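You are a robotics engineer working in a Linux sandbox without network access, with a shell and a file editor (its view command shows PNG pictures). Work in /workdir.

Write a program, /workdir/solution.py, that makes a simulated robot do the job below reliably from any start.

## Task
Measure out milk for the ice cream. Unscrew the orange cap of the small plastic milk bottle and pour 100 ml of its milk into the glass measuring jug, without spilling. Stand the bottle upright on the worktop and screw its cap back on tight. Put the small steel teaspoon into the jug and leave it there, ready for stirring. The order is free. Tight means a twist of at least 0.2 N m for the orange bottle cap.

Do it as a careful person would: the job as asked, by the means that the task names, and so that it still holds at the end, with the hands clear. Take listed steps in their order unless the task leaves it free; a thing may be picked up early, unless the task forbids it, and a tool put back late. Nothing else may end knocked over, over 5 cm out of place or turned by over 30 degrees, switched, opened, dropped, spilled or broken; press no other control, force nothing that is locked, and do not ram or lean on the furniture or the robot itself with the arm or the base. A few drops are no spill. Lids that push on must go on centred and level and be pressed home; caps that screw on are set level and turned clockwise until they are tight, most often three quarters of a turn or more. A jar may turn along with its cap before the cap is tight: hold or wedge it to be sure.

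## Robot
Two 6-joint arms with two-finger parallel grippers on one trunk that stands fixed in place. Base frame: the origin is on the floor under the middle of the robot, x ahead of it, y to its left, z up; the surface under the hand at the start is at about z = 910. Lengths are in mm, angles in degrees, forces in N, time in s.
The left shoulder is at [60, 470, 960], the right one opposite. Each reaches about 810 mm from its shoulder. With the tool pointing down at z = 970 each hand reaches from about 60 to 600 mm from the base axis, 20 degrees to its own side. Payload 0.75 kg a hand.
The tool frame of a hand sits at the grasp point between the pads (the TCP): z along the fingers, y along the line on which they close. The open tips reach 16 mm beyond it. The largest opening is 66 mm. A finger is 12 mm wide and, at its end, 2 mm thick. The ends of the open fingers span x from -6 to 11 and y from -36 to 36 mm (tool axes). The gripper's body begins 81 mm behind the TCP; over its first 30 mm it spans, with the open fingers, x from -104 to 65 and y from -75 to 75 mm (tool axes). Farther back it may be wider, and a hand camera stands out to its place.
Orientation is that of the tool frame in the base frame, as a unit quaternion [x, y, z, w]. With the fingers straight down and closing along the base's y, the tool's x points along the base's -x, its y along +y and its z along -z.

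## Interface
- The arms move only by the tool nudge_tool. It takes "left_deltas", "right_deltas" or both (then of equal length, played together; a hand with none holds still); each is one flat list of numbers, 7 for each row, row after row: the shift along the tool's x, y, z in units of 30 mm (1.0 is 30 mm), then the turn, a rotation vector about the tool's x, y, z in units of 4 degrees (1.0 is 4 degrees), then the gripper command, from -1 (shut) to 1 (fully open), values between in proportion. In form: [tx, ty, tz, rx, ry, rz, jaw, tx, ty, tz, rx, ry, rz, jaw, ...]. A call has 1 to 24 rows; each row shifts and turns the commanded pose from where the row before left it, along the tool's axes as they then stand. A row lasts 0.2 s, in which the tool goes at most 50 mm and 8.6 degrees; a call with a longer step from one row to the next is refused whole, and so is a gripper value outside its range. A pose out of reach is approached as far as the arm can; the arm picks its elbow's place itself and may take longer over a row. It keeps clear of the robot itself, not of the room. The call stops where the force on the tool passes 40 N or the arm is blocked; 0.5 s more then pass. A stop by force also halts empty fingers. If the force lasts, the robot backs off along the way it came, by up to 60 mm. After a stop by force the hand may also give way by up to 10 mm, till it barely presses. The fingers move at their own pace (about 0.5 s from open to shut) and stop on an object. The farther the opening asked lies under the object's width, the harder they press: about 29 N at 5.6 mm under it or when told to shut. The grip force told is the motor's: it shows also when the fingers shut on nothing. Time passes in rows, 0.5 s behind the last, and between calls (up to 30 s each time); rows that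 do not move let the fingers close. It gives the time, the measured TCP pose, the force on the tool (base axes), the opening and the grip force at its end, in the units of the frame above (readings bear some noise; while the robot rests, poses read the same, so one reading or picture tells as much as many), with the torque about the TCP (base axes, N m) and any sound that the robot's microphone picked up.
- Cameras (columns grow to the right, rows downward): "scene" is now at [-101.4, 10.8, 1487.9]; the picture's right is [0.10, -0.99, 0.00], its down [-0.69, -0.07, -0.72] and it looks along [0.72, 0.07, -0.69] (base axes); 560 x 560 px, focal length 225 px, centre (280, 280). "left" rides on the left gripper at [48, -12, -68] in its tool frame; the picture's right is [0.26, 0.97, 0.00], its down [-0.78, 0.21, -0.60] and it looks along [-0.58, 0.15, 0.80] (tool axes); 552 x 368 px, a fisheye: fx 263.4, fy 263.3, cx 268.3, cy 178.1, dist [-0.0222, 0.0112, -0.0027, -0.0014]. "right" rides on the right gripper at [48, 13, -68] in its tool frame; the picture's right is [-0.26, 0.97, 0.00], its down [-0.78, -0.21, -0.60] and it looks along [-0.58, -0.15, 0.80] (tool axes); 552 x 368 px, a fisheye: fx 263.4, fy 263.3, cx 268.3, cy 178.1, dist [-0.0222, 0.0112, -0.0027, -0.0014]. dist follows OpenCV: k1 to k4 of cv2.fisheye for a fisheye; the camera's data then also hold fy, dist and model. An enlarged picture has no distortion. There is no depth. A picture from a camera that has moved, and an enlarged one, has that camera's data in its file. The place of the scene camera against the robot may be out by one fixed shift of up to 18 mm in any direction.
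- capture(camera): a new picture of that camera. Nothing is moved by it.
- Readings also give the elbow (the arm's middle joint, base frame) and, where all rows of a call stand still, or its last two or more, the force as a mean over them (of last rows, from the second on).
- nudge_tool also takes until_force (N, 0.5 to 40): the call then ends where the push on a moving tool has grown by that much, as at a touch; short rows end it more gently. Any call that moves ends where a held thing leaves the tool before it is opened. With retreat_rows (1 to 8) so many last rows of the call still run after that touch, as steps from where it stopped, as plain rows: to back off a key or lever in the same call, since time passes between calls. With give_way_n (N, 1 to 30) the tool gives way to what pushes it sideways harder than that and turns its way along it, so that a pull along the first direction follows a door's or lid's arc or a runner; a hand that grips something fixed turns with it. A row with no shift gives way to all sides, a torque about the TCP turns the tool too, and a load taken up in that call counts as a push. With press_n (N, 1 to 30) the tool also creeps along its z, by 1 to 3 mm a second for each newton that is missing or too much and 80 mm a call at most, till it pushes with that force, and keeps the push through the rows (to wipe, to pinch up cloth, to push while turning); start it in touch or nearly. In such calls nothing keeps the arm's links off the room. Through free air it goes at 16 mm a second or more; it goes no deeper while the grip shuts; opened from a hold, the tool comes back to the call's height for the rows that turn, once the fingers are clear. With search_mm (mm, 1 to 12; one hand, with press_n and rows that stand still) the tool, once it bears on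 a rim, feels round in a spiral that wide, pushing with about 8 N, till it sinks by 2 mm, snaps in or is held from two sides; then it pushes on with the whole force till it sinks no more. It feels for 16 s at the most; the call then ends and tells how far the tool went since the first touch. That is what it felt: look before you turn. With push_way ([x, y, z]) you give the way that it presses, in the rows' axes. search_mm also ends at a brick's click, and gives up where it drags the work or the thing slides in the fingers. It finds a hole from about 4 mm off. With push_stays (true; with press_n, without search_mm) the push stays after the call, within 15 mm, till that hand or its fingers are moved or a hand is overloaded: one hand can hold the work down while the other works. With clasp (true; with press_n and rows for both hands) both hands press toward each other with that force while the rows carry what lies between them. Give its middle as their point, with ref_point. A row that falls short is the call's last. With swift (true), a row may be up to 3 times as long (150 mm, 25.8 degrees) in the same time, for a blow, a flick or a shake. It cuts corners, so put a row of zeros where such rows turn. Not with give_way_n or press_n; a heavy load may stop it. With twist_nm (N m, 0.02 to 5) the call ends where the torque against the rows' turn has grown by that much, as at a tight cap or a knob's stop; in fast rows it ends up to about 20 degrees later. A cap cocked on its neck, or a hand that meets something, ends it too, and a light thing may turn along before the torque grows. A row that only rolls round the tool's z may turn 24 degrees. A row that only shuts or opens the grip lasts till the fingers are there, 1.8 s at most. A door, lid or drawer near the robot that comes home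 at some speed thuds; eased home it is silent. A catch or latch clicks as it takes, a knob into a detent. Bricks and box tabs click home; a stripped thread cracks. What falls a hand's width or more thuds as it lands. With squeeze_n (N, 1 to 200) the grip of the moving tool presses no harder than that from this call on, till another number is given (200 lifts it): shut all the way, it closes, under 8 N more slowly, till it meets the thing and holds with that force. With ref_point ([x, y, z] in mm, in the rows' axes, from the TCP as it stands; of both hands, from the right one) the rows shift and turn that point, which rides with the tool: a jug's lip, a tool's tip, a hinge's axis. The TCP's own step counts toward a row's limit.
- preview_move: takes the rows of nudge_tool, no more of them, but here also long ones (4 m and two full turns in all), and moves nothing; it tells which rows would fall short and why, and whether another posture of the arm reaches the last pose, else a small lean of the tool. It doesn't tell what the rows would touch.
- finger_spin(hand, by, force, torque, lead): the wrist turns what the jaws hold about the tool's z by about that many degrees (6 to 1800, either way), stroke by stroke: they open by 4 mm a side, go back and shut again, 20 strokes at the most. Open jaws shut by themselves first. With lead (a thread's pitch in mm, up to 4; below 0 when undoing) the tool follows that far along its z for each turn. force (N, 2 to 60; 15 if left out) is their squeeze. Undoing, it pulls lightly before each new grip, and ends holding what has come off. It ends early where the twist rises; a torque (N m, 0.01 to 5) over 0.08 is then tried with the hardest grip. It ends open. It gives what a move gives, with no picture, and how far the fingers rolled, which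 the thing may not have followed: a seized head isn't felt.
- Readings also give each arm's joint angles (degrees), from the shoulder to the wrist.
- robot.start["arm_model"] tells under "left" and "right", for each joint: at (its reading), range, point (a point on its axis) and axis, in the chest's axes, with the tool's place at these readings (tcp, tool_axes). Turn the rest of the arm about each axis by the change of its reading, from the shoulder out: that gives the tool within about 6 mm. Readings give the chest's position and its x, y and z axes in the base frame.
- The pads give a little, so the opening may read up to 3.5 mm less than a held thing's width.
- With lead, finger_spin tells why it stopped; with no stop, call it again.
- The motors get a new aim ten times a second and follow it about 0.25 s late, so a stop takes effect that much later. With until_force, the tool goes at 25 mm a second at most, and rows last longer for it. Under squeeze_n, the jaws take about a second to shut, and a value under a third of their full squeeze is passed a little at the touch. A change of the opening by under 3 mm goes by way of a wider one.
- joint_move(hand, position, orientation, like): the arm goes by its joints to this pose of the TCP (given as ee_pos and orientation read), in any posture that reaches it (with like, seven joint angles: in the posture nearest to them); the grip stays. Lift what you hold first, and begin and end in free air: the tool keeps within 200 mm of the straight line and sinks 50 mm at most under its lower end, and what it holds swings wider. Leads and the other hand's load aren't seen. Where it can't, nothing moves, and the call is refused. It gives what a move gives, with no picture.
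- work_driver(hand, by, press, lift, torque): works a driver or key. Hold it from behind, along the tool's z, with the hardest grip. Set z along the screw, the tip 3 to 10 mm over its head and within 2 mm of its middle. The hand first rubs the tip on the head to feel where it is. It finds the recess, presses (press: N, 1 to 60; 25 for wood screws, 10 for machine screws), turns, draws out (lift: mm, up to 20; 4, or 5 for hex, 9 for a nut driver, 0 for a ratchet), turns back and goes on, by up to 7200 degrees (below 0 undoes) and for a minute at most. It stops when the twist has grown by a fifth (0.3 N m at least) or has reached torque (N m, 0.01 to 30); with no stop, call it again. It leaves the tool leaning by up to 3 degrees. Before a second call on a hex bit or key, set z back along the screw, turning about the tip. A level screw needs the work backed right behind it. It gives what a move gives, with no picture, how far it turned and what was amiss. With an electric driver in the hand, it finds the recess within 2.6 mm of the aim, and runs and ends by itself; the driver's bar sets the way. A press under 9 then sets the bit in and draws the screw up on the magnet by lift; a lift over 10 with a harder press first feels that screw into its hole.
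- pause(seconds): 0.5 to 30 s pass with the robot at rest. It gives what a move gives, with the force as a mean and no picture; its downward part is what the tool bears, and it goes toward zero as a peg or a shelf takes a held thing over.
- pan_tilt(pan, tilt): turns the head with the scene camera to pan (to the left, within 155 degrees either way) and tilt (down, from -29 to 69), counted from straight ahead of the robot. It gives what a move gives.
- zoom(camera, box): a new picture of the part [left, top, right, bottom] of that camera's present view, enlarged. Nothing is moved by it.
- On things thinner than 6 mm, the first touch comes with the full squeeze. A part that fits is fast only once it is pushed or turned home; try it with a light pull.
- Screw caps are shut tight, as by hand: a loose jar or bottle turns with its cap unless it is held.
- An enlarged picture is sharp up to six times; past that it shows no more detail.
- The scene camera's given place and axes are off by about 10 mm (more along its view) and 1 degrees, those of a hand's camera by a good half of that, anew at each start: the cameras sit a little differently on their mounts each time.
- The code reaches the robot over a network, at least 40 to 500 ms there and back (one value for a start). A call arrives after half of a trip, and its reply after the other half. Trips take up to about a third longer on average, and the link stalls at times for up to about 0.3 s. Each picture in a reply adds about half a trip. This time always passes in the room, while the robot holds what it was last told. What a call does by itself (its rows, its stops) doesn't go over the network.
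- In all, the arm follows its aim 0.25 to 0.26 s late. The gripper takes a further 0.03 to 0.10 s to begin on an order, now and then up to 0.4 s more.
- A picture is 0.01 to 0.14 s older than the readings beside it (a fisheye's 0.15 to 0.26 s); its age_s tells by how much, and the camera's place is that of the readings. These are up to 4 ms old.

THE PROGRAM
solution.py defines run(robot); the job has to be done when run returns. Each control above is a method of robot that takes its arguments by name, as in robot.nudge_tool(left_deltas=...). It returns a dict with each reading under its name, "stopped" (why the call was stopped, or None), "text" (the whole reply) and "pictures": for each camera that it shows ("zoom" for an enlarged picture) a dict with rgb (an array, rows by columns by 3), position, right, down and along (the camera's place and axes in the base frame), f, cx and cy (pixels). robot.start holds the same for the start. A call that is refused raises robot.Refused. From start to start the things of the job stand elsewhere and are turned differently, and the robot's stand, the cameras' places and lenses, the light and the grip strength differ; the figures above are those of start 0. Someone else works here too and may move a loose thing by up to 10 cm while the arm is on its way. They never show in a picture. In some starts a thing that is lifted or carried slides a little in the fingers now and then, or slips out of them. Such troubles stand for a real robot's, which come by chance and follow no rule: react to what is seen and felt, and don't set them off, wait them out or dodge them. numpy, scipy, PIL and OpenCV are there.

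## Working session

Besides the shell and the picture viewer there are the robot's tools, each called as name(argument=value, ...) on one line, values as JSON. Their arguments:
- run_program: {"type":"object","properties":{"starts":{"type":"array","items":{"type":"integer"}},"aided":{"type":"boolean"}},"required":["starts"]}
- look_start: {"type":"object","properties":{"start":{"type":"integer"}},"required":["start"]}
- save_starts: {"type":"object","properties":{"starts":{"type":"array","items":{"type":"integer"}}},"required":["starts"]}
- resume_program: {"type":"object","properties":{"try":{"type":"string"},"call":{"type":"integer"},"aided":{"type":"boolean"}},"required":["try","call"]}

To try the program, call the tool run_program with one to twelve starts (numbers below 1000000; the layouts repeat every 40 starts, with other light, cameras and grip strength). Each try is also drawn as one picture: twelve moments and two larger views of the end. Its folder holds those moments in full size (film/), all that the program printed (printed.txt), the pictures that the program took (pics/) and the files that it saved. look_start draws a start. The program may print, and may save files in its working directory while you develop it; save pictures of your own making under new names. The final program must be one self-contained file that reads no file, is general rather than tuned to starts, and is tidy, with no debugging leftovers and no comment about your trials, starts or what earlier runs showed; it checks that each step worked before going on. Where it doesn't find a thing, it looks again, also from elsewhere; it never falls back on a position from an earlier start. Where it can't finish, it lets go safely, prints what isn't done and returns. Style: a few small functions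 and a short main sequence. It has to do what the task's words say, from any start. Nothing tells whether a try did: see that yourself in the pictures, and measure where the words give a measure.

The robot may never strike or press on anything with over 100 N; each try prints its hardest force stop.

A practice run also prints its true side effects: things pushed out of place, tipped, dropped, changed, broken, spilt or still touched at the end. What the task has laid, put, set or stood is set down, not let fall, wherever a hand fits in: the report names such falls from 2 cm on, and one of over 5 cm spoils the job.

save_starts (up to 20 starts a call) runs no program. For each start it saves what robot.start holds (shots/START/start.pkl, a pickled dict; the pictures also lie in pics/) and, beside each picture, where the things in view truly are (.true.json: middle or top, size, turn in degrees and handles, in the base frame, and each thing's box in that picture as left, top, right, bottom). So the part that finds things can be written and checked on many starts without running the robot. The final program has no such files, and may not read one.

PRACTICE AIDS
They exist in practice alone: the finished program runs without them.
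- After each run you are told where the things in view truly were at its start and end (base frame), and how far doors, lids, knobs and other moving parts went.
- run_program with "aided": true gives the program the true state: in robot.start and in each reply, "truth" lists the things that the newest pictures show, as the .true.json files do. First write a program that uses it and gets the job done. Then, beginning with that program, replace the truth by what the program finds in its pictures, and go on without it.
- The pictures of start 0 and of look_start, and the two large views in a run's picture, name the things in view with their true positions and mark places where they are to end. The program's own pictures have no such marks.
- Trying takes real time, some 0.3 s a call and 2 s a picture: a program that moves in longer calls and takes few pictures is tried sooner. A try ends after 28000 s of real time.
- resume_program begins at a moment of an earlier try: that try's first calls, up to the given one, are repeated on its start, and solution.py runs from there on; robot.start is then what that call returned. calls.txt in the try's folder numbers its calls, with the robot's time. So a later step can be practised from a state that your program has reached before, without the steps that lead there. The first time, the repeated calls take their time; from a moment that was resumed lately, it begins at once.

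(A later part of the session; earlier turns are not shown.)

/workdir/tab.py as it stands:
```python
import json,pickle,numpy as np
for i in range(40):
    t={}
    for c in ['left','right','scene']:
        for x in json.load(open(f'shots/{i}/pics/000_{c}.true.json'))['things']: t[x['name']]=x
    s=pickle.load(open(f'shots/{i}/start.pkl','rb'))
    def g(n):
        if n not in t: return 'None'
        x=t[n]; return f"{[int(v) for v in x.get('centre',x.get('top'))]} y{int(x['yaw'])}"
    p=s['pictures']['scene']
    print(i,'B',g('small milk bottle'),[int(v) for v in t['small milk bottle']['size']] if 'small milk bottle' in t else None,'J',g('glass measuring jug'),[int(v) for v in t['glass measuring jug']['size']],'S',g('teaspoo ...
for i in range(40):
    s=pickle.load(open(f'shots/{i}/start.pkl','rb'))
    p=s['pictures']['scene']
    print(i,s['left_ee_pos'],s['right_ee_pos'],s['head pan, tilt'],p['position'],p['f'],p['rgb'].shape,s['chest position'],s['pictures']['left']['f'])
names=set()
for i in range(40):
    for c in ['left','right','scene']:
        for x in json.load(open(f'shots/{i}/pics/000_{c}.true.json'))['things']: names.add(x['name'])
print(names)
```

```bash
cd /workdir; cat dev/core.py dev/vis.py
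```

```text
import numpy as np, json, cv2, time, pickle
from scipy import ndimage
from scipy.optimize import least_squares
from scipy.spatial.transform import Rotation as Rot
np.set_printoptions(precision=2,suppress=True,linewidth=200)
LOG=[]
UP,FORE,HAND,BEND=305.9,300.0,200.0,11.31
R0=np.array([[0,0,1.],[0,1,0],[-1,0,0]])
Z=np.array([0,0,1.])
TOP=910
def rot(ax,d):
    c,s=np.cos(np.radians(d)),np.sin(np.radians(d))
    return np.array({'x':[[1,0,0],[0,c,-s],[0,s,c]],'y':[[c,0,s],[0,1,0],[-s,0,c]],'z':[[c,-s,0],[s,c,0],[0,0,1]]}[ax])
def side(a,p): return rot('z',a)@rot('y',p)@R0
def angles(R): return np.degrees(Rot.from_matrix(R).as_rotvec())
def fk(s,q):
    B=rot('z',s*q[0]); Fm=B@rot('y',q[1]+q[2]-90)
    R=Fm@rot('x',s*q[3])@rot('y',q[4])@rot('x',s*q[5])@R0
    p=np.array([60,-470*s,960])+B@rot('y',q[1]+BEND)@[0,0,UP]+Fm[:,0]*FORE+R[:,2]*HAND
    return p,R
def ik(s,p,R):
    w=p-R[:,2]*HAND-[60,-470*s,960]
    yaw=np.degrees(np.arctan2(w[1],w[0])); r=np.hypot(w[0],w[1]); D=np.linalg.norm(w)
    a=np.degrees(np.arccos(np.clip((UP**2+D*D-FORE**2)/(2*UP*D),-1,1))); b=np.degrees(np.arccos(np.clip((FORE**2+D*D-UP**2)/(2*FORE*D),-1,1)))
    el=np.degrees(np.arctan2(w[2],r))
    q2=90-el-a-BEND; dip=b-el
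    M=(rot('z',yaw)@rot('y',dip)).T@R@R0.T
    e=np.degrees([np.arctan2(M[1,0],-M[2,0]),np.arccos(np.clip(M[0,0],-1,1)),np.arctan2(M[0,1],M[0,2])])
    return np.array([s*yaw,q2,dip+90-q2,s*e[0],e[1],s*e[2]])
def q6(q): return np.array(q)[[0,1,3,4,5,6]]
def truth(r): return {t['name']:t for t in r.get('truth',[])}
def zoom_at(robot,v,X,h,cam='scene'):
    u,w=v.project(X); H,W=v.rgb.shape[:2]
    u=min(max(u,h),W-h); w=min(max(w,h),H-h)
    return robot.zoom(camera=cam,box=[int(u-h),int(w-h),int(u+h),int(w+h)])
from scipy.optimize import least_squares
from scipy import ndimage
def unit(v): return v/np.linalg.norm(v,axis=-1,keepdims=True)
def turn(v): return Rot.from_rotvec(v,degrees=True).as_matrix()
class View:
    def __init__(s,pic):
        s.pic=pic; s.rgb=pic['rgb']; s.pos=np.array(pic['position'],float)
        s.axes=Rot.from_matrix(np.column_stack([pic['right'],pic['down'],pic['along']])).as_matrix()
        s.f,s.c=pic['f'],np.array([pic['cx'],pic['cy']]); s.k=pic.get('dist') if pic.get('model')=='fisheye' else None
        r,g,b=np.moveaxis(np.log(cv2.GaussianBlur(s.rgb.astype(np.float32),(0,0),.7)+8),2,0)
        s.ch={'dark':-(r+g+b)/3,'orange':r-b,'green':g-r}
        for k in s.ch: s.ch[k]=s.ch[k]-np.median(s.ch[k][r>np.median(r)])
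        s.ch['label']=s.ch['dark']*.5+s.ch['green']
    def project(s,X):
        d=(np.asarray(X,float)-s.pos)@s.axes
        if s.k is None: return s.c+s.f*d[...,:2]/np.maximum(d[...,2:],1)
        r=np.linalg.norm(d[...,:2],axis=-1,keepdims=True)+1e-9; t=np.arctan2(r,d[...,2:])
        return s.c+s.f*d[...,:2]/r*t*np.polyval([*s.k[::-1],1],t*t)
    def ray(s,uv):
        a=(np.asarray(uv,float)-s.c)/s.f
        if s.k is not None:
            r=np.linalg.norm(a,axis=-1,keepdims=True)+1e-9; t=r
            for _ in range(5): t=r/np.polyval([*s.k[::-1],1],t*t)
            return np.concatenate([a/r*np.sin(t),np.cos(t)],-1)@s.axes.T
        return unit(np.concatenate([a,np.ones_like(a[...,:1])],-1))@s.axes.T
    def at_height(s,uv,z):
        d=s.ray(uv); return s.pos+d*(z-s.pos[2])/d[...,2:]
    def sample(s,name,uv):
        return ndimage.map_coordinates(s.ch[name],[uv[...,1]-.5,uv[...,0]-.5],order=1,cval=np.nan)
def fit(view,model,x0,spread,reaches=(12,6,3,2),x_start=None,draw=None):
    """model(x) -> [(channel, least step, points on the edge, points a little inside)]"""
    x0=np.array(x0,float); x=x0.copy() if x_start is None else np.array(x_start,float); spread=np.array(spread,float)
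    edge=lambda x:view.project(np.concatenate([c[2] for c in model(x)]))
    for reach in reaches:
        found,normals,good=[],[],[]
        t=np.arange(-reach-2,reach+2.1,.5)
        for name,least,pts,inner in model(x):
            uv=view.project(pts); n=unit(np.gradient(uv,axis=0))[:,::-1]*[1,-1]
            n*=np.sign(np.sum(n*(view.project(inner)-uv),1))[:,None]
            prof=view.sample(name,uv[:,None]+t[:,None]*n[:,None])
            step=np.nan_to_num(prof[:,6:]+prof[:,5:-1]+prof[:,4:-2]-prof[:,2:-4]-prof[:,1:-5]-prof[:,:-6])/3
            k=np.argmax((step*(1-.4*(t[3:-3]/reach)**2))[:,1:-1],1)+1; i=np.arange(len(k))
            a,b,c=step[i,k-1],step[i,k],step[i,k+1]
            off=t[3:-3][k]+.25*np.clip((c-a)/np.maximum(2*b-a-c,1e-6),-2,2)
            found.append(uv+off[:,None]*n); normals.append(n); good.append(b>least)
        found,normals,good=map(np.concatenate,(found,normals,good))
        miss=lambda x:np.sum((edge(x)-found)*normals,1)[good]
        e0=miss(x); J=np.array([miss(x+d)-e0 for d in np.diag(spread*.01)]).T*100; u=np.zeros(len(x)); scale=max(reach/4,.5)
        for _ in range(8):
            w=1/(scale**2+(e0+J@u)**2)
            u=-np.linalg.solve(J.T*w@J+np.eye(len(x)),J.T*w@e0+(x-x0)/spread)
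        x=x+u*spread
    err=np.sum((edge(x)-found)*normals,1); hit=good&(np.abs(err)<1.2)
    if draw is not None: draw.append((view,edge(x),found,good,hit))
    return x,hit.mean()
def picture(d,zoom=2):
    view,e,found,good,hit=d
    im=cv2.resize(view.rgb,None,fx=zoom,fy=zoom,interpolation=cv2.INTER_CUBIC)
    for p,q,g,h in zip(e,found,good,hit):
        if np.abs(p).max()<1e4:
            cv2.circle(im,tuple((p*zoom).astype(int)),1,(0,255,0) if h else (255,0,0) if g else (0,100,255),-1)
    return im
def save(name,im): cv2.imwrite(name,im[...,::-1])
def load(f):
    p=json.load(open(f.replace('.png','.json'))); p['rgb']=cv2.imread(f)[...,::-1].copy(); return p
FINGER=np.array([[[14.4,49.7,-18],[8.2,37.1,12]],[[6,33,16.3],[0,33,16.3]],[[-3.5,33.4,12],[-18.6,37.5,-30]]])
def calibrate(pic,s,width=66,draw=None):
    v=View(pic); v.pos=np.array([47.6,12.7*s,-67.7])
    v.axes=Rot.from_matrix(np.array([[-.256*s,.9667,0],[-.7755,-.2054*s,-.597],[-.5771,-.1527*s,.8023]]).T).as_matrix()
    def model(x):
        out=[]; M=turn(x[3:]).T
        for sg in (1,-1):
            for (a,b),n,ins in zip(FINGER,(14,6,16),([-2,0,0],[0,0,-2],[2,0,0])):
                P=np.linspace(a,b,n)*[1,sg,1]
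                out.append(('dark',.3,P@M+x[:3],(P+ins)@M+x[:3]))
        return out
    x,sc=fit(v,model,np.zeros(6),[5]*3+[.4]*3,(40,20,10,5,3),draw=draw)
    M=turn(x[3:]).T
    return M@(v.pos-x[:3]),M@v.axes,sc
def frame(foot,tilt,eye):
    up=turn([*tilt,0])[:,2]; d=eye-foot; h=d@up; out=d-h*up; D=np.linalg.norm(out); out=out/D; sd=np.cross(up,out)
    def pt(r,z,a):
        a=np.radians(np.atleast_1d(a))[:,None]
        return foot+np.reshape(z,(-1,1))*up+np.reshape(r,(-1,1))*(np.cos(a)*out+np.sin(a)*sd)
    return pt,h,D
def graze(r,D): return np.degrees(np.arccos(min(r/D,1)))
def cap_edges(pt,h,D,r=20.4,lo=166,hi=184):
    g=graze(r,D); out=[]
    for sg in (1,-1):
        z=np.linspace(lo+3,hi-3,5); out.append(('orange',.2,pt(r,z,sg*g),pt(r-2,z,sg*g)))
    a=np.linspace(-g+12,g-12,14); out.append(('orange',.2,pt(r,lo,a),pt(r,lo+2,a)))
    if h>hi: a=np.linspace(g+12,348-g,14); out.append(('orange',.2,pt(r-.5,hi,a),pt(r-3,hi,a)))
    else: out.append(('orange',.2,pt(r-.3,hi-.3,a),pt(r,hi-3,a)))
    return out
def label_edges(pt,h,D,r=31.2,lo=19.5,hi=81.7):
    g=graze(r,D); out=[]
    for sg in (1,-1):
        z=np.linspace(lo+4,hi-4,14); out.append(('label',.1,pt(r,z,sg*g),pt(r-2,z,sg*g)))
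    a=np.linspace(-g+15,g-15,16)
    return out+[('label',.15,pt(r,lo,a),pt(r,lo+2,a)),('label',.15,pt(r,hi,a),pt(r,hi-2,a))]

def cap_blobs(v):
    n,lab,st,_=cv2.connectedComponentsWithStats(cv2.morphologyEx(((v.ch['orange']>.75)&(v.ch['green']<-.38)&(v.ch['orange']+v.ch['green']>.15)).astype(np.uint8),cv2.MORPH_CLOSE,np.ones((3,3))))
    for i in np.argsort(-st[1:,4])[:8]+1:
        if st[i,4]<25: break
        rays=v.ray(np.argwhere(lab==i)[:,::-1]+.5); mid=unit(rays.mean(0)); sd=unit(np.cross(mid,[0,0,1])); up=np.cross(sd,mid)
        a,b=rays@sd,rays@up
        yield v.pos+unit(mid+sd*(a.max()+a.min())/2+up*(b.max()+b.min())/2)*41/(np.ptp(a)+.5/v.f)
def bottle_model(v):
    def model(x):
        F=frame(x[:3]-turn([*x[3:5],0])[:,2]*175,x[3:5],v.pos)
        return cap_edges(*F)+label_edges(*F)
    return model
def find_bottle(v,near=None,within=150,draw=None):
    out=[(None,0,[None])]
    for c in cap_blobs(v):
        if near is not None and np.linalg.norm(c-near)>within: continue
        for t in [(0,0),(5,0),(-5,0),(0,5),(0,-5)]:
            dr=[]; x0=np.r_[c,0,0]
            out.append((*fit(v,bottle_model(v),x0,[20,20,20,5,5],(20,12,6,3,2),x0+np.r_[0,0,0,t],dr),dr))
            if out[-1][1]>.8: break
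    x,sc,dr=max(out,key=lambda a:a[1])
    if draw is not None and x is not None: draw+=dr
    return x,sc
```

```bash
cd /workdir; cat dev/hand.py dev/t3.py; cat runs/011_start0/calls.txt | tail -40
```

```text
class Hand:
    def __init__(s,robot,h):
        s.robot=robot; s.h=h; s.s=1 if h=='right' else -1
        s.slack=np.zeros(6); s.P=np.diag([1.5,1.5,1.5,2.5,2.5,2.5,500,500])**2; s.spot=np.zeros(2)
        s.read(robot.start); s.seen_q=s.q; s.sync(); s.jaw=1
        s.lead={1:np.array([.3,.25,.35,.35,.25,.3]),-1:-np.array([.25,1.6,.35,.25,.35,.1])}
        s.eye,s.axes,sc=calibrate(robot.start['pictures'][h],s.s)
    def sync(s):
        s.cp,s.cR=fk(s.s,s.q); s.aim=s.q.copy(); s.off=np.zeros(6)
    def read(s,r):
        s.last=r
        s.q=ik(s.s,np.array(r[s.h+'_ee_pos']),Rot.from_quat(r[s.h+'_orientation']).as_matrix())
        s.F=np.array(r[s.h+'_force']); s.M=np.array(r[s.h+'_moment']); s.w=r[s.h+'_width']
    @property
    def p(s): return fk(s.s,s.q+s.slack)[0]
    @property
    def R(s): return fk(s.s,s.q+s.slack)[1]
    def send(s,qs,**kw):
        for i in range(0,len(qs),24):
            rows=[]
            for q in qs[i:i+24]:
                p,R=fk(s.s,q)
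                rows+=[*(s.cR.T@(p-s.cp)/30),*(angles(s.cR.T@R)/4),s.jaw]; s.cp,s.cR=p,R
            r=s.robot.nudge_tool(**{s.h+'_deltas':[float(v) for v in rows]},**kw)
            s.read(r); LOG.append((s.h,s.q,q,s.F,s.M,r['stopped'],list(kw)))
            if r['stopped']: break
        return r
    def follow(s,qs,hold=0,**kw):
        out=[]; prev=s.q; start=s.q; way=np.zeros(6)
        for q in qs:
            d=q-prev; act=np.abs(d)>.12; prev=np.where(act,q,prev); way=np.where(act,np.sign(d),way)
            s.off=np.where(act,np.where(d>0,s.lead[1],s.lead[-1]),s.off); out.append(q+s.off)
        r=s.send(out+out[-1:]*hold,**kw); s.aim=qs[-1]
        if not r['stopped']:
            for sg in (1,-1): s.lead[sg]=np.where(way==sg,np.clip(s.lead[sg]+(s.aim-s.q)*[.8,.9,.8,.5,.5,.5],-4,4),s.lead[sg])
        return r
    def go(s,p=None,R=None,jaw=None,mm=20,deg=4,tag='',fix=0,tol=1.0,**kw):
        p0,Ra=fk(s.s,s.aim+s.slack)
        p=p0 if p is None else np.array(p,float); R=Ra if R is None else R
        if jaw is not None: s.jaw=jaw
        rv=angles(Ra.T@R); n=max(1,int(np.ceil(max(np.linalg.norm(p-p0)/mm,np.linalg.norm(rv)/deg))))
        r=s.follow([ik(s.s,p0+(p-p0)*t,Ra@turn(rv*t))-s.slack for t in np.arange(1,n+1)/n],**kw)
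        for it in range(fix):
            if r['stopped'] or np.linalg.norm(s.p-p)<tol: break
            r=s.follow([s.aim])
        s.rep(tag); return r
    def swing(s,p,R,tag=''):
        q=ik(s.s,p,R)-s.slack; fine=np.linspace(s.aim,q,200); P=[fk(s.s,a) for a in fine]
        cost=np.cumsum([0]+[max(np.linalg.norm(a[0]-b[0])/22,np.linalg.norm(angles(a[1].T@b[1]))/5) for a,b in zip(P,P[1:])])
        n=int(cost[-1])+1
        r=s.follow([s.aim+(q-s.aim)*t for t in np.interp(np.arange(1,n+1)/n*cost[-1],cost,np.linspace(0,1,200))]); s.rep(tag); return r
    def grip(s,jaw,**kw):
        s.jaw=jaw; r=s.send([ik(s.s,s.cp,s.cR)]*3,**kw); s.rep('grip'); return r
    def look(s):
        r=s.robot.capture(camera=s.h); v=View(r['pictures'][s.h]); v.pos=s.p+s.R@s.eye; v.axes=s.R@s.axes; s.truth=truth(r); return v
    def learn(s,x,new=False,tilt=(2,.35)):
        """x: cap middle and tilt of the standing bottle, as seen"""
        c,up=s.R.T@(x[:3]-s.p),s.R.T@turn([*x[3:5],0])[:,2]
        u=unit((x[:3]-s.p-s.R@s.eye)*[1,1,0]); A=np.array([u,np.cross(Z,u)])
        def h(st):
            p,R=fk(s.s,s.q+st[:6]); return np.r_[p+R@c-[*st[6:],TOP+175],np.degrees(A@R@up)]
        s.P[:6,:6]+=np.eye(6)*(.02+(np.linalg.norm(s.q-s.seen_q)/150)**2); s.seen_q=s.q
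        if new or np.linalg.norm(x[:2]-s.spot)>20: s.P[6:]=0; s.P[:,6:]=0; s.P[6:,6:]=np.eye(2)*500**2; s.spot=x[:2]
        st=np.r_[s.slack,s.spot]; e=h(st); H=np.array([h(st+d)-e for d in np.eye(8)*.01]).T*100
        K=s.P@H.T@np.linalg.inv(H@s.P@H.T+np.diag([2,2,2,*tilt])**2)
        st=st-K@e; s.P-=K@H@s.P; s.slack,s.spot=st[:6],st[6:]
        print('   learn',e,'->',h(st),'slack',s.slack,'spot',s.spot)
        return s.p+s.R@c
    def rep(s,tag=''):
        r=s.last; p,R=fk(s.s,s.aim+s.slack)
        extra=[l for l in r['text'].split('\n') if not l.startswith(('left_','right_','chest','head','time')) and 'allow a turn' not in l]
        print(f"{r['time']:6.1f} {s.h[0]} {tag} p={s.p.round(1)} dp={np.round(s.p-p,1)} dR={np.round(angles(s.R@R.T),1)} q={s.q.round().astype(int)} F={s.F} Mz={s.M[2]} w={s.w} g={r[s.h+'_gripper_force']} {r['stopped'] or ''} {extra or ''}")
N=[0]
def see(A,near,new=False,**kw):
    v=A.look(); D=[]
    dr=[]; x0=np.r_[near,0,0]; x,sc=fit(v,bottle_model(v),x0,[10,10,10,4,4],(12,6,3,2),draw=dr)
    if sc<.7:
        x2,sc2=find_bottle(v,near,draw=D)
        if sc2>sc: x,sc,dr=x2,sc2,D
    N[0]+=1; save(f'fit{N[0]:02d}.png',picture(dr[0],1)); print('   saw',x,round(sc,2))
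    return A.learn(x,new,**kw)
def run(robot):
  try: run2(robot)
  finally: pickle.dump(LOG,open('log.pkl','wb'))

H=175-68
def take(R,C,M,ds=(170,100,60,40)):
    for d in ds:
        R.go(C-[0,0,H]-M[:,2]*d,M,tag=f'd{d}',fix=3 if d<70 else 0); C=see(R,C,d==ds[0])
    R.go(C-[0,0,H]-M[:,2]*32,M,tag='d32',fix=3)
    R.go(C-[0,0,H]+M[:,2]*2,M,tag='in',mm=8)
    R.grip(-1); return C
def tell(A):
    T=A.truth
    print('   TRUE',[(n[:6],T[n]['centre'],T[n]['yaw'],T[n]['tilt']) for n in ('small milk bottle','orange bottle cap') if n in T])
def run2(robot):
    s=robot.start; T=truth(s); sc=View(s['pictures']['scene'])
    R=Hand(robot,'right'); L=Hand(robot,'left')
    C=np.array(T['orange bottle cap']['centre'])
    M=side(0,12)
    R.swing(C-M[:,2]*220+[0,0,30],side(0,45),'a')
    take(R,C,M)
    R.go(R.p+[0,0,40],tag='lift',fix=1)
    W=np.array([380,110,TOP+68.]); M=side(38,12)
    R.go(W+[0,0,40],M,tag='carry',fix=1)
    R.go(W+[0,0,25],M,tag='pre',mm=5)
    R.go(W-[0,0,25],M,tag='down',mm=4,until_force=5); R.sync()
    R.grip(1); C=R.p+[0,0,H]
    R.go(R.p-M[:,2]*110,M,tag='back',mm=10)
    for a in (-15,-100):
        Mc=side(a,90); P=C+[0,0,60]+Mc[:,0]*65
        (L.swing if a==-15 else L.go)(P,Mc,tag='over'); C=see(L,C)
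    Mc=side(-55,90); CL=C
    L.go(C+[0,0,70]+Mc[:,0]*30,Mc,tag='wait'); 
    take(R,R.p+M[:,2]*110+[0,0,H],M,(100,60,40))
    Mc=side(-55,90)@rot('z',140); C=CL
    L.go(C+[0,0,40],Mc,tag='40',fix=1); C=see(L,C,tilt=(9,9))
    L.go(C+[0,0,7],Mc,tag='on',mm=6,fix=3); C=see(L,C,tilt=(9,9)); tell(L)
    L.go(C+[0,0,7],Mc,tag='on',mm=6,fix=3)
    L.grip(-1); L.look(); tell(L)
    pickle.dump({h.h:{k:v for k,v in h.__dict__.items() if k not in('robot',)} for h in (R,L)},open('state.pkl','wb'))
    for k in range(10):
        r=L.go(R=fk(L.s,L.aim+L.slack)[1]@rot('z',-29),tag='turn'); R.read(r); R.rep(); L.look(); tell(L)
45 64.2 s nudge_tool
46 64.4 s capture
47 65.5 s nudge_tool
48 66.4 s nudge_tool
49 68.1 s nudge_tool
50 69.5 s nudge_tool
51 75.0 s nudge_tool
52 78.1 s nudge_tool
53 79.0 s nudge_tool
54 79.2 s capture
55 81.6 s nudge_tool
56 82.5 s nudge_tool
57 83.3 s nudge_tool
58 84.2 s nudge_tool
59 84.4 s capture
60 86.0 s nudge_tool
61 86.8 s nudge_tool
62 87.7 s nudge_tool
63 89.2 s nudge_tool
64 89.5 s capture
65 91.8 s nudge_tool
66 92.0 s capture
67 94.4 s nudge_tool
68 94.6 s capture
69 97.0 s nudge_tool
70 97.2 s capture
71 99.6 s nudge_tool
72 99.8 s capture
73 102.2 s nudge_tool
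74 102.4 s capture
75 104.8 s nudge_tool
76 104.9 s capture
77 107.3 s nudge_tool
78 107.5 s capture
79 109.9 s nudge_tool
80 110.1 s capture
81 112.5 s nudge_tool
82 112.6 s capture
83 115.0 s nudge_tool
84 115.2 s capture
```

View /workdir/start0/pics/000_scene.png

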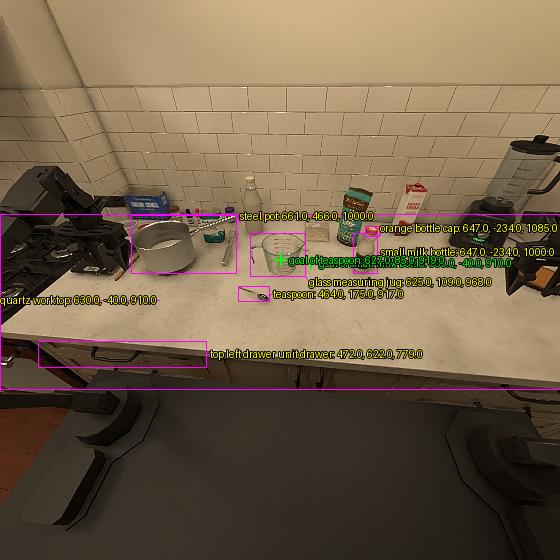

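```bash
cd /workdir; ls runs/011_start0 runs/011_start0/film; tail -60 runs/011_start0/printed.txt; python tab.py
```

```text
runs/011_start0:
calls.txt
film
film.png
fit01.png
fit02.png
fit03.png
fit04.png
fit05.png
fit06.png
fit07.png
fit08.png
fit09.png
fit10.png
fit11.png
log.pkl
pics
printed.txt
solution.py
state.pkl

runs/011_start0/film:
00_0s.png
01_12s.png
02_18s.png
03_31s.png
04_45s.png
05_58s.png
06_63s.png
07_75s.png
08_87s.png
09_97s.png
10_105s.png
11_115s.png
  40.9 r back p=[ 295.    42.6 1022.9] dp=[ 1.  -2.  25.7] dR=[ 2.1 -0.   0.4] q=[  79   18  106 -112   45  131] F=[ 4.1 15.  -5.3] Mz=0.38 w=66.0 g=0.1  
  45.0 l over p=[ 314.3  127.9 1140.4] dp=[-1.7  0.2 -0.9] dR=[ 0.5 -0.4  0.1] q=[ 54  18  50  -1 112  38] F=[-11.7  17.3 -14.9] Mz=-0.08 w=66.3 g=0.1  
   saw [ 365.98  124.38 1078.34    2.35    1.67] 0.47
   learn [ 0.    0.   -6.66  1.67 -2.35] -> [-0.06  0.05  0.31  0.43 -0.03] slack [-0.01 -0.41 -0.5   0.42 -1.69  0.04] spot [369.47 116.64]
  51.0 l over p=[ 381.3  180.1 1146.3] dp=[ 0.6 -0.6  1. ] dR=[ 0.6 -0.4  0.4] q=[ 42  21  45  -1 117 -58] F=[-13.3  11.8 -10.6] Mz=-0.04 w=66.3 g=0.3  
   saw [ 368.69  109.16 1083.43    1.53   -1.68] 0.73
   learn [-0.77 -7.48 -1.57  1.59 -1.62] -> [-0.18 -0.85  0.04  1.45 -0.08] slack [-0.64 -0.57 -0.49  1.62 -0.43 -1.34] spot [362.61 114.28]
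  54.4 l wait p=[ 345.3  139.3 1154. ] dp=[ 0.   1.3 -1. ] dR=[0.6 0.1 0. ] q=[ 50  24  39  -2 119  -4] F=[-13.9  17.3 -14.9] Mz=-0.02 w=66.3 g=0.1  
  55.6 r d100 p=[ 301.3   48.8 1037.2] dp=[-1.4  0.2 16.3] dR=[ 0.6 -0.2  0.5] q=[  78   17  103 -108   42  125] F=[-3.5 -8.7 -3. ] Mz=-0.2 w=66.0 g=0.0  
   saw [ 381.23  109.24 1084.93   -0.3     0.21] 0.65
   learn [ 0.    0.   -0.07  0.34  0.14] -> [-0.   -0.    0.08  0.33  0.04] slack [-0.51  0.36  0.08 -0.9  -1.77 -0.6 ] spot [381.41 109.18]
  60.3 r d60 p=[336.1  72.5 989. ] dp=[ 0.9 -0.5 -1.6] dR=[-0.1  0.2  0. ] q=[  74   27   97 -114   41  130] F=[-3.3 -6.6  1.6] Mz=-0.2 w=66.0 g=0.0  
   saw [ 380.5   108.95 1086.08   -0.08    0.73] 0.68
   learn [-0.91 -0.23  1.08  0.66 -0.32] -> [-0.38 -0.14  0.19  0.67 -0.14] slack [-0.5   0.47  0.04 -1.02 -1.81 -0.66] spot [380.55 109.87]
  64.2 r d40 p=[350.3  85.  984.9] dp=[ 1.  -0.6 -1.7] dR=[ 0.  -0.  -0.1] q=[  73   30   92 -114   40  129] F=[ 2.5  9.5 -0.1] Mz=0.21 w=66.0 g=0.1  
   saw [ 379.55  109.41 1084.58   -0.15    0.68] 0.55
   learn [-1.   -0.46 -0.42  0.66 -0.22] -> [-0.54 -0.34 -0.24  0.63 -0.12] slack [-0.54  0.43  0.1  -1.11 -1.83 -0.69] spot [380.14 109.64]
  66.4 r d32 p=[355.5  90.7 984.5] dp=[0.5 0.6 0. ] dR=[ 0.  -0.1 -0.2] q=[  73   31   90 -113   39  128] F=[ -5.1 -14.7   1.4] Mz=-0.18 w=66.0 g=0.1  
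  68.1 r in p=[380.1 111.  974. ] dp=[-1.   0.5 -3.4] dR=[-0.3  0.1  0.2] q=[  71   36   82 -112   36  125] F=[ -6.8 -16.6   1.9] Mz=-0.23 w=66.0 g=0.1  
  69.5 r grip p=[380.9 111.3 973.5] dp=[-0.2  0.8 -3.8] dR=[-0.5  0.2  0.2] q=[  71   37   82 -112   36  125] F=[ -5.3 -10.7   3.3] Mz=-0.27 w=58.9 g=29.3  
  79.0 l 40 p=[ 363.5  113.2 1126.3] dp=[ 1.  -0.3  1.3] dR=[-0.  -0.2 -0.2] q=[  50   30   34   -2  117 -144] F=[ -7.3   7.8 -10.9] Mz=0.01 w=66.3 g=0.2  
   saw [ 359.77  119.43 1089.54    0.03   -0.83] 0.5
   learn [-2.84  5.16  4.54  0.83  0.08] -> [-0.67  1.07  0.31  0.79 -0.12] slack [-0.57 -0.06 -0.47  1.8  -1.06 -1.97] spot [361.96 114.76]
  84.2 l on p=[ 362.1  117.2 1091.5] dp=[ 0.8  1.4 -0.8] dR=[ 0.3  0.1 -0. ] q=[  50   24   51   -2  107 -144] F=[-12.6  13.8  -9.2] Mz=-0.06 w=66.3 g=0.1  
   saw [ 362.07  115.45 1085.86    0.68   -1.23] 0.46
   learn [0.11 0.69 0.86 1.28 0.58] -> [0.01 0.31 0.3  1.23 0.62] slack [-0.53  0.   -0.46  1.82 -1.08 -2.  ] spot [361.87 114.78]
   TRUE [('small ', [357.0, 117.0, 1000.0], 33.0, 0), ('orange', [357.0, 117.0, 1085.0], 33.0, 0)]
  87.7 l on p=[ 362.6  115.1 1092.7] dp=[ 0.7 -0.   0.4] dR=[0.1 0.1 0. ] q=[  50   25   50   -2  108 -143] F=[-12.6  15.5  -8.8] Mz=0.1 w=66.3 g=0.0  
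  89.2 l grip p=[ 364.   114.6 1092.6] dp=[ 2.1 -0.5  0.3] dR=[ 0.1 -0.3  0. ] q=[  50   25   49   -2  107 -143] F=[-1.   3.3  3.4] Mz=-0.02 w=38.7 g=29.2  
   TRUE [('small ', [358.0, 117.0, 1000.0], 33.0, 0), ('orange', [358.0, 117.0, 1085.0], 33.0, 0)]
  91.8 l turn p=[ 363.1  115.9 1092.9] dp=[1.2 0.9 0.6] dR=[-0.1 -0.5  0. ] q=[  50   24   51   -2  107 -115] F=[-0.3  1.2 -6.5] Mz=-0.08 w=38.7 g=28.9  
  91.8 r  p=[381.7 112.2 973.7] dp=[ 0.6  1.7 -3.7] dR=[-0.8 -0.2  0.5] q=[  70   37   82 -112   36  125] F=[-2.1 -2.7  2.9] Mz=-0.21 w=58.6 g=28.6  
   TRUE [('small ', [357.0, 117.0, 1000.0], 33.0, 0), ('orange', [357.0, 118.0, 1085.0], 62.0, 1)]
  94.4 l turn p=[ 362.8  116.1 1093.2] dp=[0.9 1.  0.9] dR=[-0.1 -0.2 -0.2] q=[ 50  24  50  -2 107 -86] F=[0.1 2.4 3.8] Mz=-0.1 w=38.7 g=29.0  
  94.4 r  p=[380.7 112.7 973.5] dp=[-0.4  2.2 -3.9] dR=[-0.5  0.1  0.5] q=[  71   37   82 -112   36  125] F=[-1.6 -3.8  2.7] Mz=0.02 w=58.6 g=29.0  
   TRUE [('small ', [357.0, 117.0, 1000.0], 33.0, 0), ('orange', [357.0, 117.0, 1085.0], 91.0, 0)]
  97.0 l turn p=[ 363.1  116.4 1093.7] dp=[1.2 1.3 1.4] dR=[ 0.1 -0.2  0.2] q=[ 50  24  50  -2 107 -56] F=[-13.5  16.1  -5.9] Mz=-0.08 w=38.7 g=28.4  
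  97.0 r  p=[380.8 112.7 973.6] dp=[-0.3  2.2 -3.7] dR=[-0.4  0.2  0.4] q=[  71   37   82 -112   36  125] F=[-1.8 -2.5  2.2] Mz=-0.06 w=58.6 g=28.4  
   TRUE [('small ', [357.0, 117.0, 1000.0], 33.0, 0), ('orange', [357.0, 117.0, 1086.0], 121.0, 1)]
  99.6 l turn p=[ 363.5  115.9 1093.8] dp=[1.6 0.8 1.5] dR=[-0.1 -0.2  0.2] q=[ 50  24  50  -2 107 -27] F=[ 5.6 -3.4 13.6] Mz=-0.07 w=38.7 g=29.2  
  99.6 r  p=[381.5 112.6 973.5] dp=[ 0.4  2.1 -3.8] dR=[-0.2  0.3  0.2] q=[  71   37   82 -112   36  125] F=[-1.7 -3.6  2.9] Mz=0.15 w=58.6 g=28.9  
   TRUE [('small ', [357.0, 117.0, 1000.0], 33.0, 0), ('orange', [358.0, 117.0, 1086.0], 149.0, 1)]
 102.2 l turn p=[ 363.   116.2 1093.8] dp=[1.1 1.1 1.5] dR=[-0.1 -0.4  0.2] q=[ 50  24  50  -2 107   2] F=[ 9.4 -7.6 18.7] Mz=-0.16 w=38.7 g=29.2  
 102.2 r  p=[381.4 112.5 973.5] dp=[ 0.3  2.  -3.9] dR=[-0.4  0.2  0.3] q=[  71   37   82 -112   36  125] F=[-2.3 -2.3  3.5] Mz=0.09 w=58.6 g=29.0  
   TRUE [('small ', [357.0, 117.0, 1000.0], 33.0, 0), ('orange', [357.0, 117.0, 1086.0], 179.0, 1)]
 104.8 l turn p=[ 361.9  116.3 1094.3] dp=[0.1 1.2 2. ] dR=[-0.1 -0.3  0. ] q=[ 50  24  50  -2 107  31] F=[-1.7  5.4  2.4] Mz=-0.14 w=38.7 g=29.3  
 104.8 r  p=[381.  112.8 973.4] dp=[-0.1  2.3 -4. ] dR=[-0.5 -0.   0.5] q=[  71   37   82 -112   36  125] F=[-1.3 -2.1  3.3] Mz=-0.13 w=58.6 g=28.5  
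   TRUE [('small ', [357.0, 117.0, 1000.0], 33.0, 0), ('orange', [357.0, 118.0, 1087.0], -152.0, 0)]
 107.3 l turn p=[ 361.6  116.1 1094.5] dp=[-0.2  1.   2.2] dR=[-0.1 -0.2 -0.1] q=[ 50  24  50  -2 107  59] F=[ 3.9 -1.8 10.6] Mz=-0.06 w=38.7 g=28.9  
 107.3 r  p=[381.  112.8 973.4] dp=[-0.1  2.3 -4. ] dR=[-0.5 -0.   0.5] q=[  71   37   82 -112   36  125] F=[-1.9 -1.5  3.2] Mz=0.01 w=58.6 g=28.7  
   TRUE [('small ', [357.0, 117.0, 1000.0], 33.0, 0), ('orange', [356.0, 117.0, 1087.0], -123.0, 0)]
 109.9 l turn p=[ 362.1  115.9 1095.1] dp=[0.2 0.8 2.8] dR=[-0.2 -0.1  0.3] q=[ 50  24  50  -2 107  89] F=[-5.9 10.3  4.9] Mz=-0.06 w=38.7 g=28.6  
 109.9 r  p=[381.1 112.7 973.4] dp=[-0.   2.2 -4. ] dR=[-0.5  0.1  0.4] q=[  71   37   82 -112   36  125] F=[-1.6 -3.4  2.3] Mz=0.12 w=58.6 g=28.8  
   TRUE [('small ', [357.0, 117.0, 1000.0], 33.0, 0), ('orange', [357.0, 117.0, 1087.0], -94.0, 0)]
 112.5 l turn p=[ 362.4  115.5 1095.4] dp=[0.5 0.4 3.1] dR=[-0.3 -0.2 -0. ] q=[ 50  24  50  -2 107 118] F=[ 1.8  2.1 13.8] Mz=-0.12 w=38.7 g=28.4  
 112.5 r  p=[381.3 112.6 973.4] dp=[ 0.2  2.1 -3.9] dR=[-0.5  0.2  0.4] q=[  71   37   82 -112   36  125] F=[-2.5 -2.7  2.9] Mz=0.09 w=58.6 g=28.4  
   TRUE [('small ', [357.0, 117.0, 1000.0], 33.0, 0), ('orange', [357.0, 117.0, 1088.0], -65.0, 0)]
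 115.0 l turn p=[ 362.4  115.1 1095.4] dp=[ 0.6 -0.   3.1] dR=[-0.4 -0.7  0.1] q=[ 50  24  50  -2 107 147] F=[-4.5  8.4  7.5] Mz=-0.03 w=38.7 g=29.5  
 115.0 r  p=[381.2 112.7 973.4] dp=[ 0.1  2.2 -4. ] dR=[-0.5  0.1  0.4] q=[  71   37   82 -112   36  125] F=[-2.1 -1.2  3. ] Mz=-0.01 w=58.6 g=29.0  
   TRUE [('small ', [357.0, 117.0, 1000.0], 33.0, 0), ('orange', [357.0, 117.0, 1088.0], -36.0, 1)]
0 B [647, -234, 1000] y-5 [63, 62, 180] J [625, 109, 968] y-84 [200, 152, 116] S [464, 175, 917] y-118 W [630, -40, 910] y-90 P [661, 466, 1000] y-64
1 B [538, -357, 1000] y29 [63, 62, 180] J [589, -43, 968] y-93 [200, 152, 116] S [406, 71, 917] y154 W [630, -90, 910] y-90 P [661, 416, 1000] y-64
2 B [490, 34, 1000] y94 [63, 62, 180] J [673, 197, 968] y-73 [200, 152, 116] S [338, 224, 917] y-50 W [680, 110, 910] y-90 P None
3 B [426, -93, 1000] y88 [63, 62, 180] J [595, 115, 968] y47 [200, 152, 116] S [371, 29, 917] y24 W [630, 10, 910] y-90 P [661, 516, 1000] y-64
4 B [535, -99, 1000] y155 [63, 62, 180] J [576, 231, 968] y-77 [200, 152, 116] S [392, 191, 917] y-177 W None P None
5 B [520, -85, 1000] y115 [63, 62, 180] J [610, 139, 968] y93 [200, 152, 116] S [458, 82, 917] y-97 W [630, 60, 910] y-90 P [661, 566, 1000] y-64
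6 B [414, -130, 1000] y-128 [63, 62, 180] J [607, 61, 968] y-75 [200, 152, 116] S [443, 217, 917] y-111 W None P [661, 516, 1000] y-64
7 B [611, -198, 1000] y-82 [63, 62, 180] J [618, 79, 968] y84 [200, 152, 116] S [419, 202, 917] y110 W [630, 60, 910] y-90 P [661, 566, 1000] y-64
8 B [522, -65, 1000] y57 [63, 62, 180] J [651, 250, 968] y-76 [200, 152, 116] S [431, 292, 917] y174 W [680, 110, 910] y-90 P None
9 B [504, -96, 1000] y-57 [63, 62, 180] J [614, 205, 968] y-100 [200, 152, 116] S [379, 57, 917] y33 W [630, 60, 910] y-90 P [661, 566, 1000] y-64
10 B [446, -112, 1000] y-41 [63, 62, 180] J [517, 120, 968] y-13 [200, 152, 116] S [302, 77, 917] y-20 W [630, -40, 910] y-90 P [661, 466, 1000] y-64
11 B [544, -32, 1000] y-158 [63, 62, 180] J [566, 158, 968] y43 [200, 152, 116] S [375, 187, 917] y-112 W [630, 60, 910] y-90 P [661, 566, 1000] y-64
12 B [478, -71, 1000] y-77 [63, 62, 180] J [618, 130, 968] y-67 [200, 152, 116] S [409, 276, 917] y-43 W None P [661, 566, 1000] y-64
13 B [490, -119, 1000] y-40 [63, 62, 180] J [613, 58, 968] y-104 [200, 152, 116] S [438, 11, 917] y45 W [630, -40, 910] y-90 P [661, 466, 1000] y-64
14 B [595, 10, 1000] y-21 [63, 62, 180] J [607, 180, 968] y-107 [200, 152, 116] S [350, 84, 917] y91 W [630, 60, 910] y-90 P [661, 566, 1000] y-64
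15 B [630, -294, 1000] y-89 [63, 62, 180] J [606, -120, 968] y-111 [200, 152, 116] S [414, 29, 917] y-163 W [680, -190, 910] y-90 P [711, 316, 1000] y-64
16 B [516, -76, 1000] y176 [63, 62, 180] J [622, 151, 968] y-92 [200, 152, 116] S [310, 92, 917] y167 W [630, 60, 910] y-90 P [661, 566, 1000] y-64
17 B [598, -88, 1000] y-168 [63, 62, 180] J [591, 78, 968] y78 [200, 152, 116] S [410, 107, 917] y-82 W [630, -40, 910] y-90 P [661, 466, 1000] y-64
18 B [502, -117, 1000] y131 [63, 62, 180] J [622, 113, 968] y91 [200, 152, 116] S [398, 198, 917] y-78 W [630, -40, 910] y-90 P [661, 466, 1000] y-64
19 B [413, -32, 1000] y-83 [63, 62, 180] J [590, 223, 968] y-97 [200, 152, 116] S [408, 136, 917] y69 W [630, 60, 910] y-90 P [661, 566, 1000] y-64
20 B [589, -282, 1000] y-108 [63, 62, 180] J [577, -5, 968] y179 [200, 152, 116] S [387, 203, 917] y107 W [630, -40, 910] y-90 P [661, 466, 1000] y-64
21 B [485, -122, 1000] y122 [63, 62, 180] J [626, 143, 968] y-5 [200, 152, 116] S [332, 182, 917] y176 W [630, -40, 910] y-90 P [661, 466, 1000] y-64
22 B [475, -77, 1000] y58 [63, 62, 180] J [613, 235, 968] y175 [200, 152, 116] S [514, 82, 917] y-2 W [630, 60, 910] y-90 P [661, 566, 1000] y-64
23 B [652, -304, 1000] y6 [63, 62, 180] J [604, -47, 968] y-103 [200, 152, 116] S [298, -56, 917] y159 W [630, -140, 910] y-90 P [661, 366, 1000] y-64
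24 B [620, -242, 1000] y85 [63, 62, 180] J [501, 93, 968] y86 [200, 152, 116] S [354, 188, 917] y-110 W [630, -40, 910] y-90 P [661, 466, 1000] y-64
25 B [597, -138, 1000] y-32 [63, 62, 180] J [626, 64, 968] y-95 [200, 152, 116] S [404, 44, 917] y53 W [630, -40, 910] y-90 P [661, 466, 1000] y-64
26 B [414, -201, 1000] y-76 [63, 62, 180] J [580, -64, 968] y11 [200, 152, 116] S [377, 169, 917] y-104 W [630, -40, 910] y-90 P [661, 466, 1000] y-64
27 B [653, -325, 1000] y140 [63, 62, 180] J [645, -82, 968] y92 [200, 152, 116] S [339, -199, 917] y-65 W [630, -240, 910] y-90 P [661, 266, 1000] y-64
28 B [600, -181, 1000] y178 [63, 62, 180] J [607, 9, 968] y-93 [200, 152, 116] S [367, -157, 917] y-14 W [630, -140, 910] y-90 P [661, 366, 1000] y-64
29 B [533, -95, 1000] y-76 [63, 62, 180] J [572, 207, 968] y-49 [200, 152, 116] S [339, 243, 917] y-139 W [630, 160, 910] y-90 P None
30 B [608, -240, 1000] y154 [63, 62, 180] J [626, -13, 968] y-97 [200, 152, 116] S [448, 68, 917] y-100 W [630, -140, 910] y-90 P [661, 366, 1000] y-64
31 B [507, -126, 1000] y176 [63, 62, 180] J [569, 70, 968] y-132 [200, 152, 116] S [413, 266, 917] y8 W [630, 60, 910] y-90 P [661, 566, 1000] y-64
32 B [593, -358, 1000] y-20 [63, 62, 180] J [610, 19, 968] y97 [200, 152, 116] S [434, -114, 917] y130 W [630, -90, 910] y-90 P [661, 416, 1000] y-64
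33 B [592, -264, 1000] y-154 [63, 62, 180] J [611, 29, 968] y100 [200, 152, 116] S [336, -18, 917] y-115 W [630, -90, 910] y-90 P [661, 416, 1000] y-64
34 B [447, -234, 1000] y-129 [63, 62, 180] J [579, -25, 968] y147 [200, 152, 116] S [488, 238, 917] y-163 W [630, 10, 910] y-90 P [661, 516, 1000] y-64
35 B [569, -198, 1000] y53 [63, 62, 180] J [635, -38, 968] y167 [200, 152, 116] S [430, 4, 917] y-77 W None P [711, 416, 1000] y-64
36 B [503, -107, 1000] y-14 [63, 62, 180] J [564, 50, 968] y12 [200, 152, 116] S [309, 18, 917] y-128 W [630, -40, 910] y-90 P [661, 466, 1000] y-64
37 B [599, -287, 1000] y-12 [63, 62, 180] J [610, 79, 968] y-6 [200, 152, 116] S [362, -40, 917] y-147 W [630, -40, 910] y-90 P [661, 466, 1000] y-64
38 B [581, -225, 1000] y-161 [63, 62, 180] J [577, 50, 968] y-149 [200, 152, 116] S [359, 172, 917] y-12 W [630, -40, 910] y-90 P [661, 466, 1000] y-64
39 B [597, -42, 1000] y-43 [63, 62, 180] J [566, 149, 968] y-89 [200, 152, 116] S [424, 124, 917] y101 W [630, 60, 910] y-90 P [661, 566, 1000] y-64
0 [299.9, 470.3, 1158.1] [300.2, -470.1, 1158.7] [5.8, 43.8] [-101.4   10.8 1487.9] 224.6 (560, 560, 3) [0.2, -0.0, 960.1] 263.4
1 [300.2, 469.7, 1158.0] [308.1, -283.6, 1231.8] [-5.2, 38.2] [ -95.3  -10.1 1498.6] 274.0 (560, 560, 3) [0.1, 0.1, 960.1] 263.4
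2 [300.4, 469.3, 1158.7] [300.6, -470.4, 1158.3] [22.4, 33.1] [ -99.    44.5 1508.7] 209.0 (560, 560, 3) [0.1, -0.1, 960.0] 263.4
3 [300.5, 469.6, 1158.3] [300.6, -470.4, 1158.3] [7.1, 44.9] [-103.    12.9 1485.7] 265.5 (560, 560, 3) [-0.0, -0.3, 959.9] 263.4
4 [300.0, 470.7, 1158.2] [300.7, -470.0, 1158.2] [1.8, 44.7] [-102.     3.2 1486.2] 253.7 (560, 560, 3) [0.1, 0.0, 959.9] 263.4
5 [300.3, 470.3, 1157.9] [300.5, -470.1, 1158.1] [4.5, 47.6] [-105.9    8.  1480.9] 231.9 (560, 560, 3) [-0.1, -0.1, 960.0] 263.4
6 [300.1, 470.8, 1158.1] [300.3, -469.7, 1158.4] [7.7, 45.5] [-103.9   14.  1484.6] 291.2 (560, 560, 3) [-0.2, 0.1, 960.0] 263.4
7 [300.2, 469.7, 1158.1] [300.2, -470.2, 1158.2] [-1.6, 47.1] [-104.9   -2.8 1481.9] 256.3 (560, 560, 3) [0.0, -0.1, 959.8] 263.4
8 [300.4, 470.3, 1158.3] [300.7, -470.0, 1158.6] [4.2, 32.7] [ -90.2    8.7 1509.6] 285.4 (560, 560, 3) [0.1, 0.2, 960.0] 263.4
9 [300.4, 469.7, 1157.7] [300.7, -470.4, 1158.6] [11.6, 40.4] [ -99.3   22.1 1494.3] 243.9 (560, 560, 3) [0.1, 0.0, 959.8] 263.4
10 [300.3, 470.2, 1158.4] [300.5, -469.6, 1158.2] [10.6, 49.6] [-110.    18.2 1477.4] 214.6 (560, 560, 3) [0.0, -0.0, 960.0] 263.4
11 [300.4, 469.9, 1158.2] [300.8, -470.2, 1158.4] [1.4, 43.1] [-100.1    2.5 1489.2] 254.0 (560, 560, 3) [-0.1, -0.2, 960.0] 263.4
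12 [300.3, 469.9, 1158.1] [300.5, -470.6, 1158.0] [6.7, 46.7] [-105.1   12.  1482.5] 238.4 (560, 560, 3) [0.1, 0.0, 959.9] 263.4
13 [300.6, 470.1, 1158.1] [300.4, -469.9, 1158.7] [-7.4, 36.8] [ -94.5  -14.7 1501.2] 288.9 (560, 560, 3) [0.1, -0.0, 960.0] 263.4
14 [300.4, 470.1, 1158.2] [300.6, -470.5, 1158.9] [4.4, 46.9] [-105.     7.8 1482.1] 216.6 (560, 560, 3) [0.0, -0.0, 959.9] 263.4
15 [300.0, 469.7, 1158.5] [294.3, -298.0, 1233.3] [-4.6, 45.4] [-103.    -8.3 1485. ] 260.6 (560, 560, 3) [-0.2, -0.1, 960.3] 263.4
16 [300.4, 469.6, 1158.1] [300.7, -470.1, 1158.6] [10.6, 41.3] [ -99.9   20.  1492.5] 222.7 (560, 560, 3) [-0.0, 0.1, 960.0] 263.4
17 [300.2, 470.3, 1157.8] [300.7, -470.1, 1158.4] [-3.5, 44.3] [-101.6   -6.4 1486.9] 273.6 (560, 560, 3) [0.2, 0.2, 959.9] 263.4
18 [300.3, 469.6, 1158.2] [300.4, -469.7, 1158.3] [10.9, 30.4] [ -90.3   22.4 1514.2] 256.4 (560, 560, 3) [0.2, 0.0, 960.0] 263.4
19 [300.1, 470.0, 1157.8] [300.7, -470.2, 1158.4] [8.1, 39.4] [ -97.1   15.6 1496.2] 265.2 (560, 560, 3) [-0.0, -0.0, 959.8] 263.4
20 [300.3, 469.5, 1157.5] [300.3, -470.1, 1158.5] [-3.4, 45.8] [-103.5   -6.1 1484.1] 263.9 (560, 560, 3) [-0.0, -0.1, 960.0] 263.4
21 [300.4, 469.8, 1157.7] [300.4, -470.1, 1158.1] [1.7, 43.3] [-100.3    3.2 1488.8] 260.5 (560, 560, 3) [-0.1, -0.2, 960.1] 263.4
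22 [300.1, 470.1, 1158.1] [300.4, -470.3, 1158.6] [2.6, 40.2] [ -97.     4.9 1494.6] 256.3 (560, 560, 3) [0.0, -0.0, 959.9] 263.4
23 [300.0, 470.4, 1157.9] [300.4, -470.4, 1158.1] [-15.8, 45.7] [-107.1  -28.2 1484.3] 277.7 (560, 560, 3) [0.1, -0.0, 960.0] 263.4
24 [300.4, 470.4, 1157.5] [300.3, -470.6, 1158.4] [8.0, 31.5] [ -90.2   16.5 1512. ] 215.6 (560, 560, 3) [-0.1, 0.1, 960.0] 263.4
25 [300.4, 469.8, 1158.0] [300.6, -469.9, 1158.0] [-7.5, 43.6] [-101.5  -13.9 1488.2] 261.7 (560, 560, 3) [0.1, 0.1, 960.1] 263.4
26 [300.3, 469.9, 1158.1] [300.7, -469.9, 1158.1] [-3.4, 32.3] [ -89.8   -7.  1510.4] 213.0 (560, 560, 3) [-0.1, -0.0, 960.0] 263.4
27 [300.5, 469.7, 1157.7] [300.2, -470.1, 1158.5] [-21.8, 43.5] [-108.1  -39.6 1488.3] 222.9 (560, 560, 3) [0.1, -0.1, 960.0] 263.4
28 [300.5, 470.5, 1157.9] [300.2, -469.6, 1158.8] [-2.5, 41.4] [ -98.2   -4.7 1492.4] 226.9 (560, 560, 3) [0.1, 0.1, 960.2] 263.4
29 [300.7, 470.3, 1158.1] [300.7, -469.7, 1158.0] [10.3, 38.5] [ -96.9   20.  1498. ] 244.2 (560, 560, 3) [-0.1, 0.0, 960.0] 263.4
30 [300.1, 469.8, 1157.6] [300.4, -469.9, 1157.8] [-11.7, 44.3] [-103.6  -21.4 1486.9] 244.3 (560, 560, 3) [0.0, -0.0, 960.0] 263.4
31 [300.2, 470.5, 1158.4] [300.8, -469.7, 1158.3] [-0.4, 39.5] [-9.610e+01 -8.000e-01  1.496e+03] 261.5 (560, 560, 3) [0.2, 0.0, 959.9] 263.4
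32 [300.6, 470.4, 1157.8] [304.3, -287.3, 1232.5] [-14.3, 41.2] [-101.3  -26.9 1492.7] 259.1 (560, 560, 3) [-0.1, 0.1, 960.0] 263.4
33 [300.5, 470.4, 1157.8] [300.5, -470.4, 1157.9] [-4.6, 45.4] [-103.1   -8.4 1484.9] 289.7 (560, 560, 3) [-0.1, -0.0, 960.0] 263.4
34 [300.7, 470.7, 1157.8] [299.7, -470.0, 1158.2] [-5.8, 47.0] [-105.3  -10.2 1481.9] 270.4 (560, 560, 3) [-0.1, 0.0, 959.9] 263.4
35 [300.3, 470.2, 1158.3] [300.4, -469.6, 1158.0] [-12.4, 41.0] [-100.3  -23.6 1493.1] 249.6 (560, 560, 3) [-0.2, 0.1, 960.0] 263.4
36 [300.6, 469.6, 1157.7] [300.3, -470.4, 1158.3] [2.9, 46.4] [-104.2    5.2 1483.1] 264.6 (560, 560, 3) [0.0, -0.0, 960.0] 263.4
37 [300.4, 469.8, 1158.1] [300.7, -469.5, 1158.3] [-10.5, 42.3] [-101.   -19.7 1490.6] 211.1 (560, 560, 3) [0.1, 0.0, 960.0] 263.4
38 [300.2, 469.5, 1158.1] [300.2, -469.4, 1158.5] [-7.4, 39.1] [ -96.7  -14.4 1496.8] 275.6 (560, 560, 3) [0.0, 0.1, 960.0] 263.4
39 [300.2, 470.1, 1158.4] [300.3, -470.3, 1158.5] [7.9, 40.9] [ -98.6   15.1 1493.3] 262.0 (560, 560, 3) [-0.0, -0.0, 960.1] 263.4
{'teaspoon', 'glass measuring jug', 'quartz worktop', 'steel pot', 'kitchen scale', 'top left drawer unit drawer', 'top right drawer unit drawer', 'orange bottle cap', 'black pot trivet', 'kitchen scale tare button', 'small milk bottle', 'short wooden spoon'}
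```

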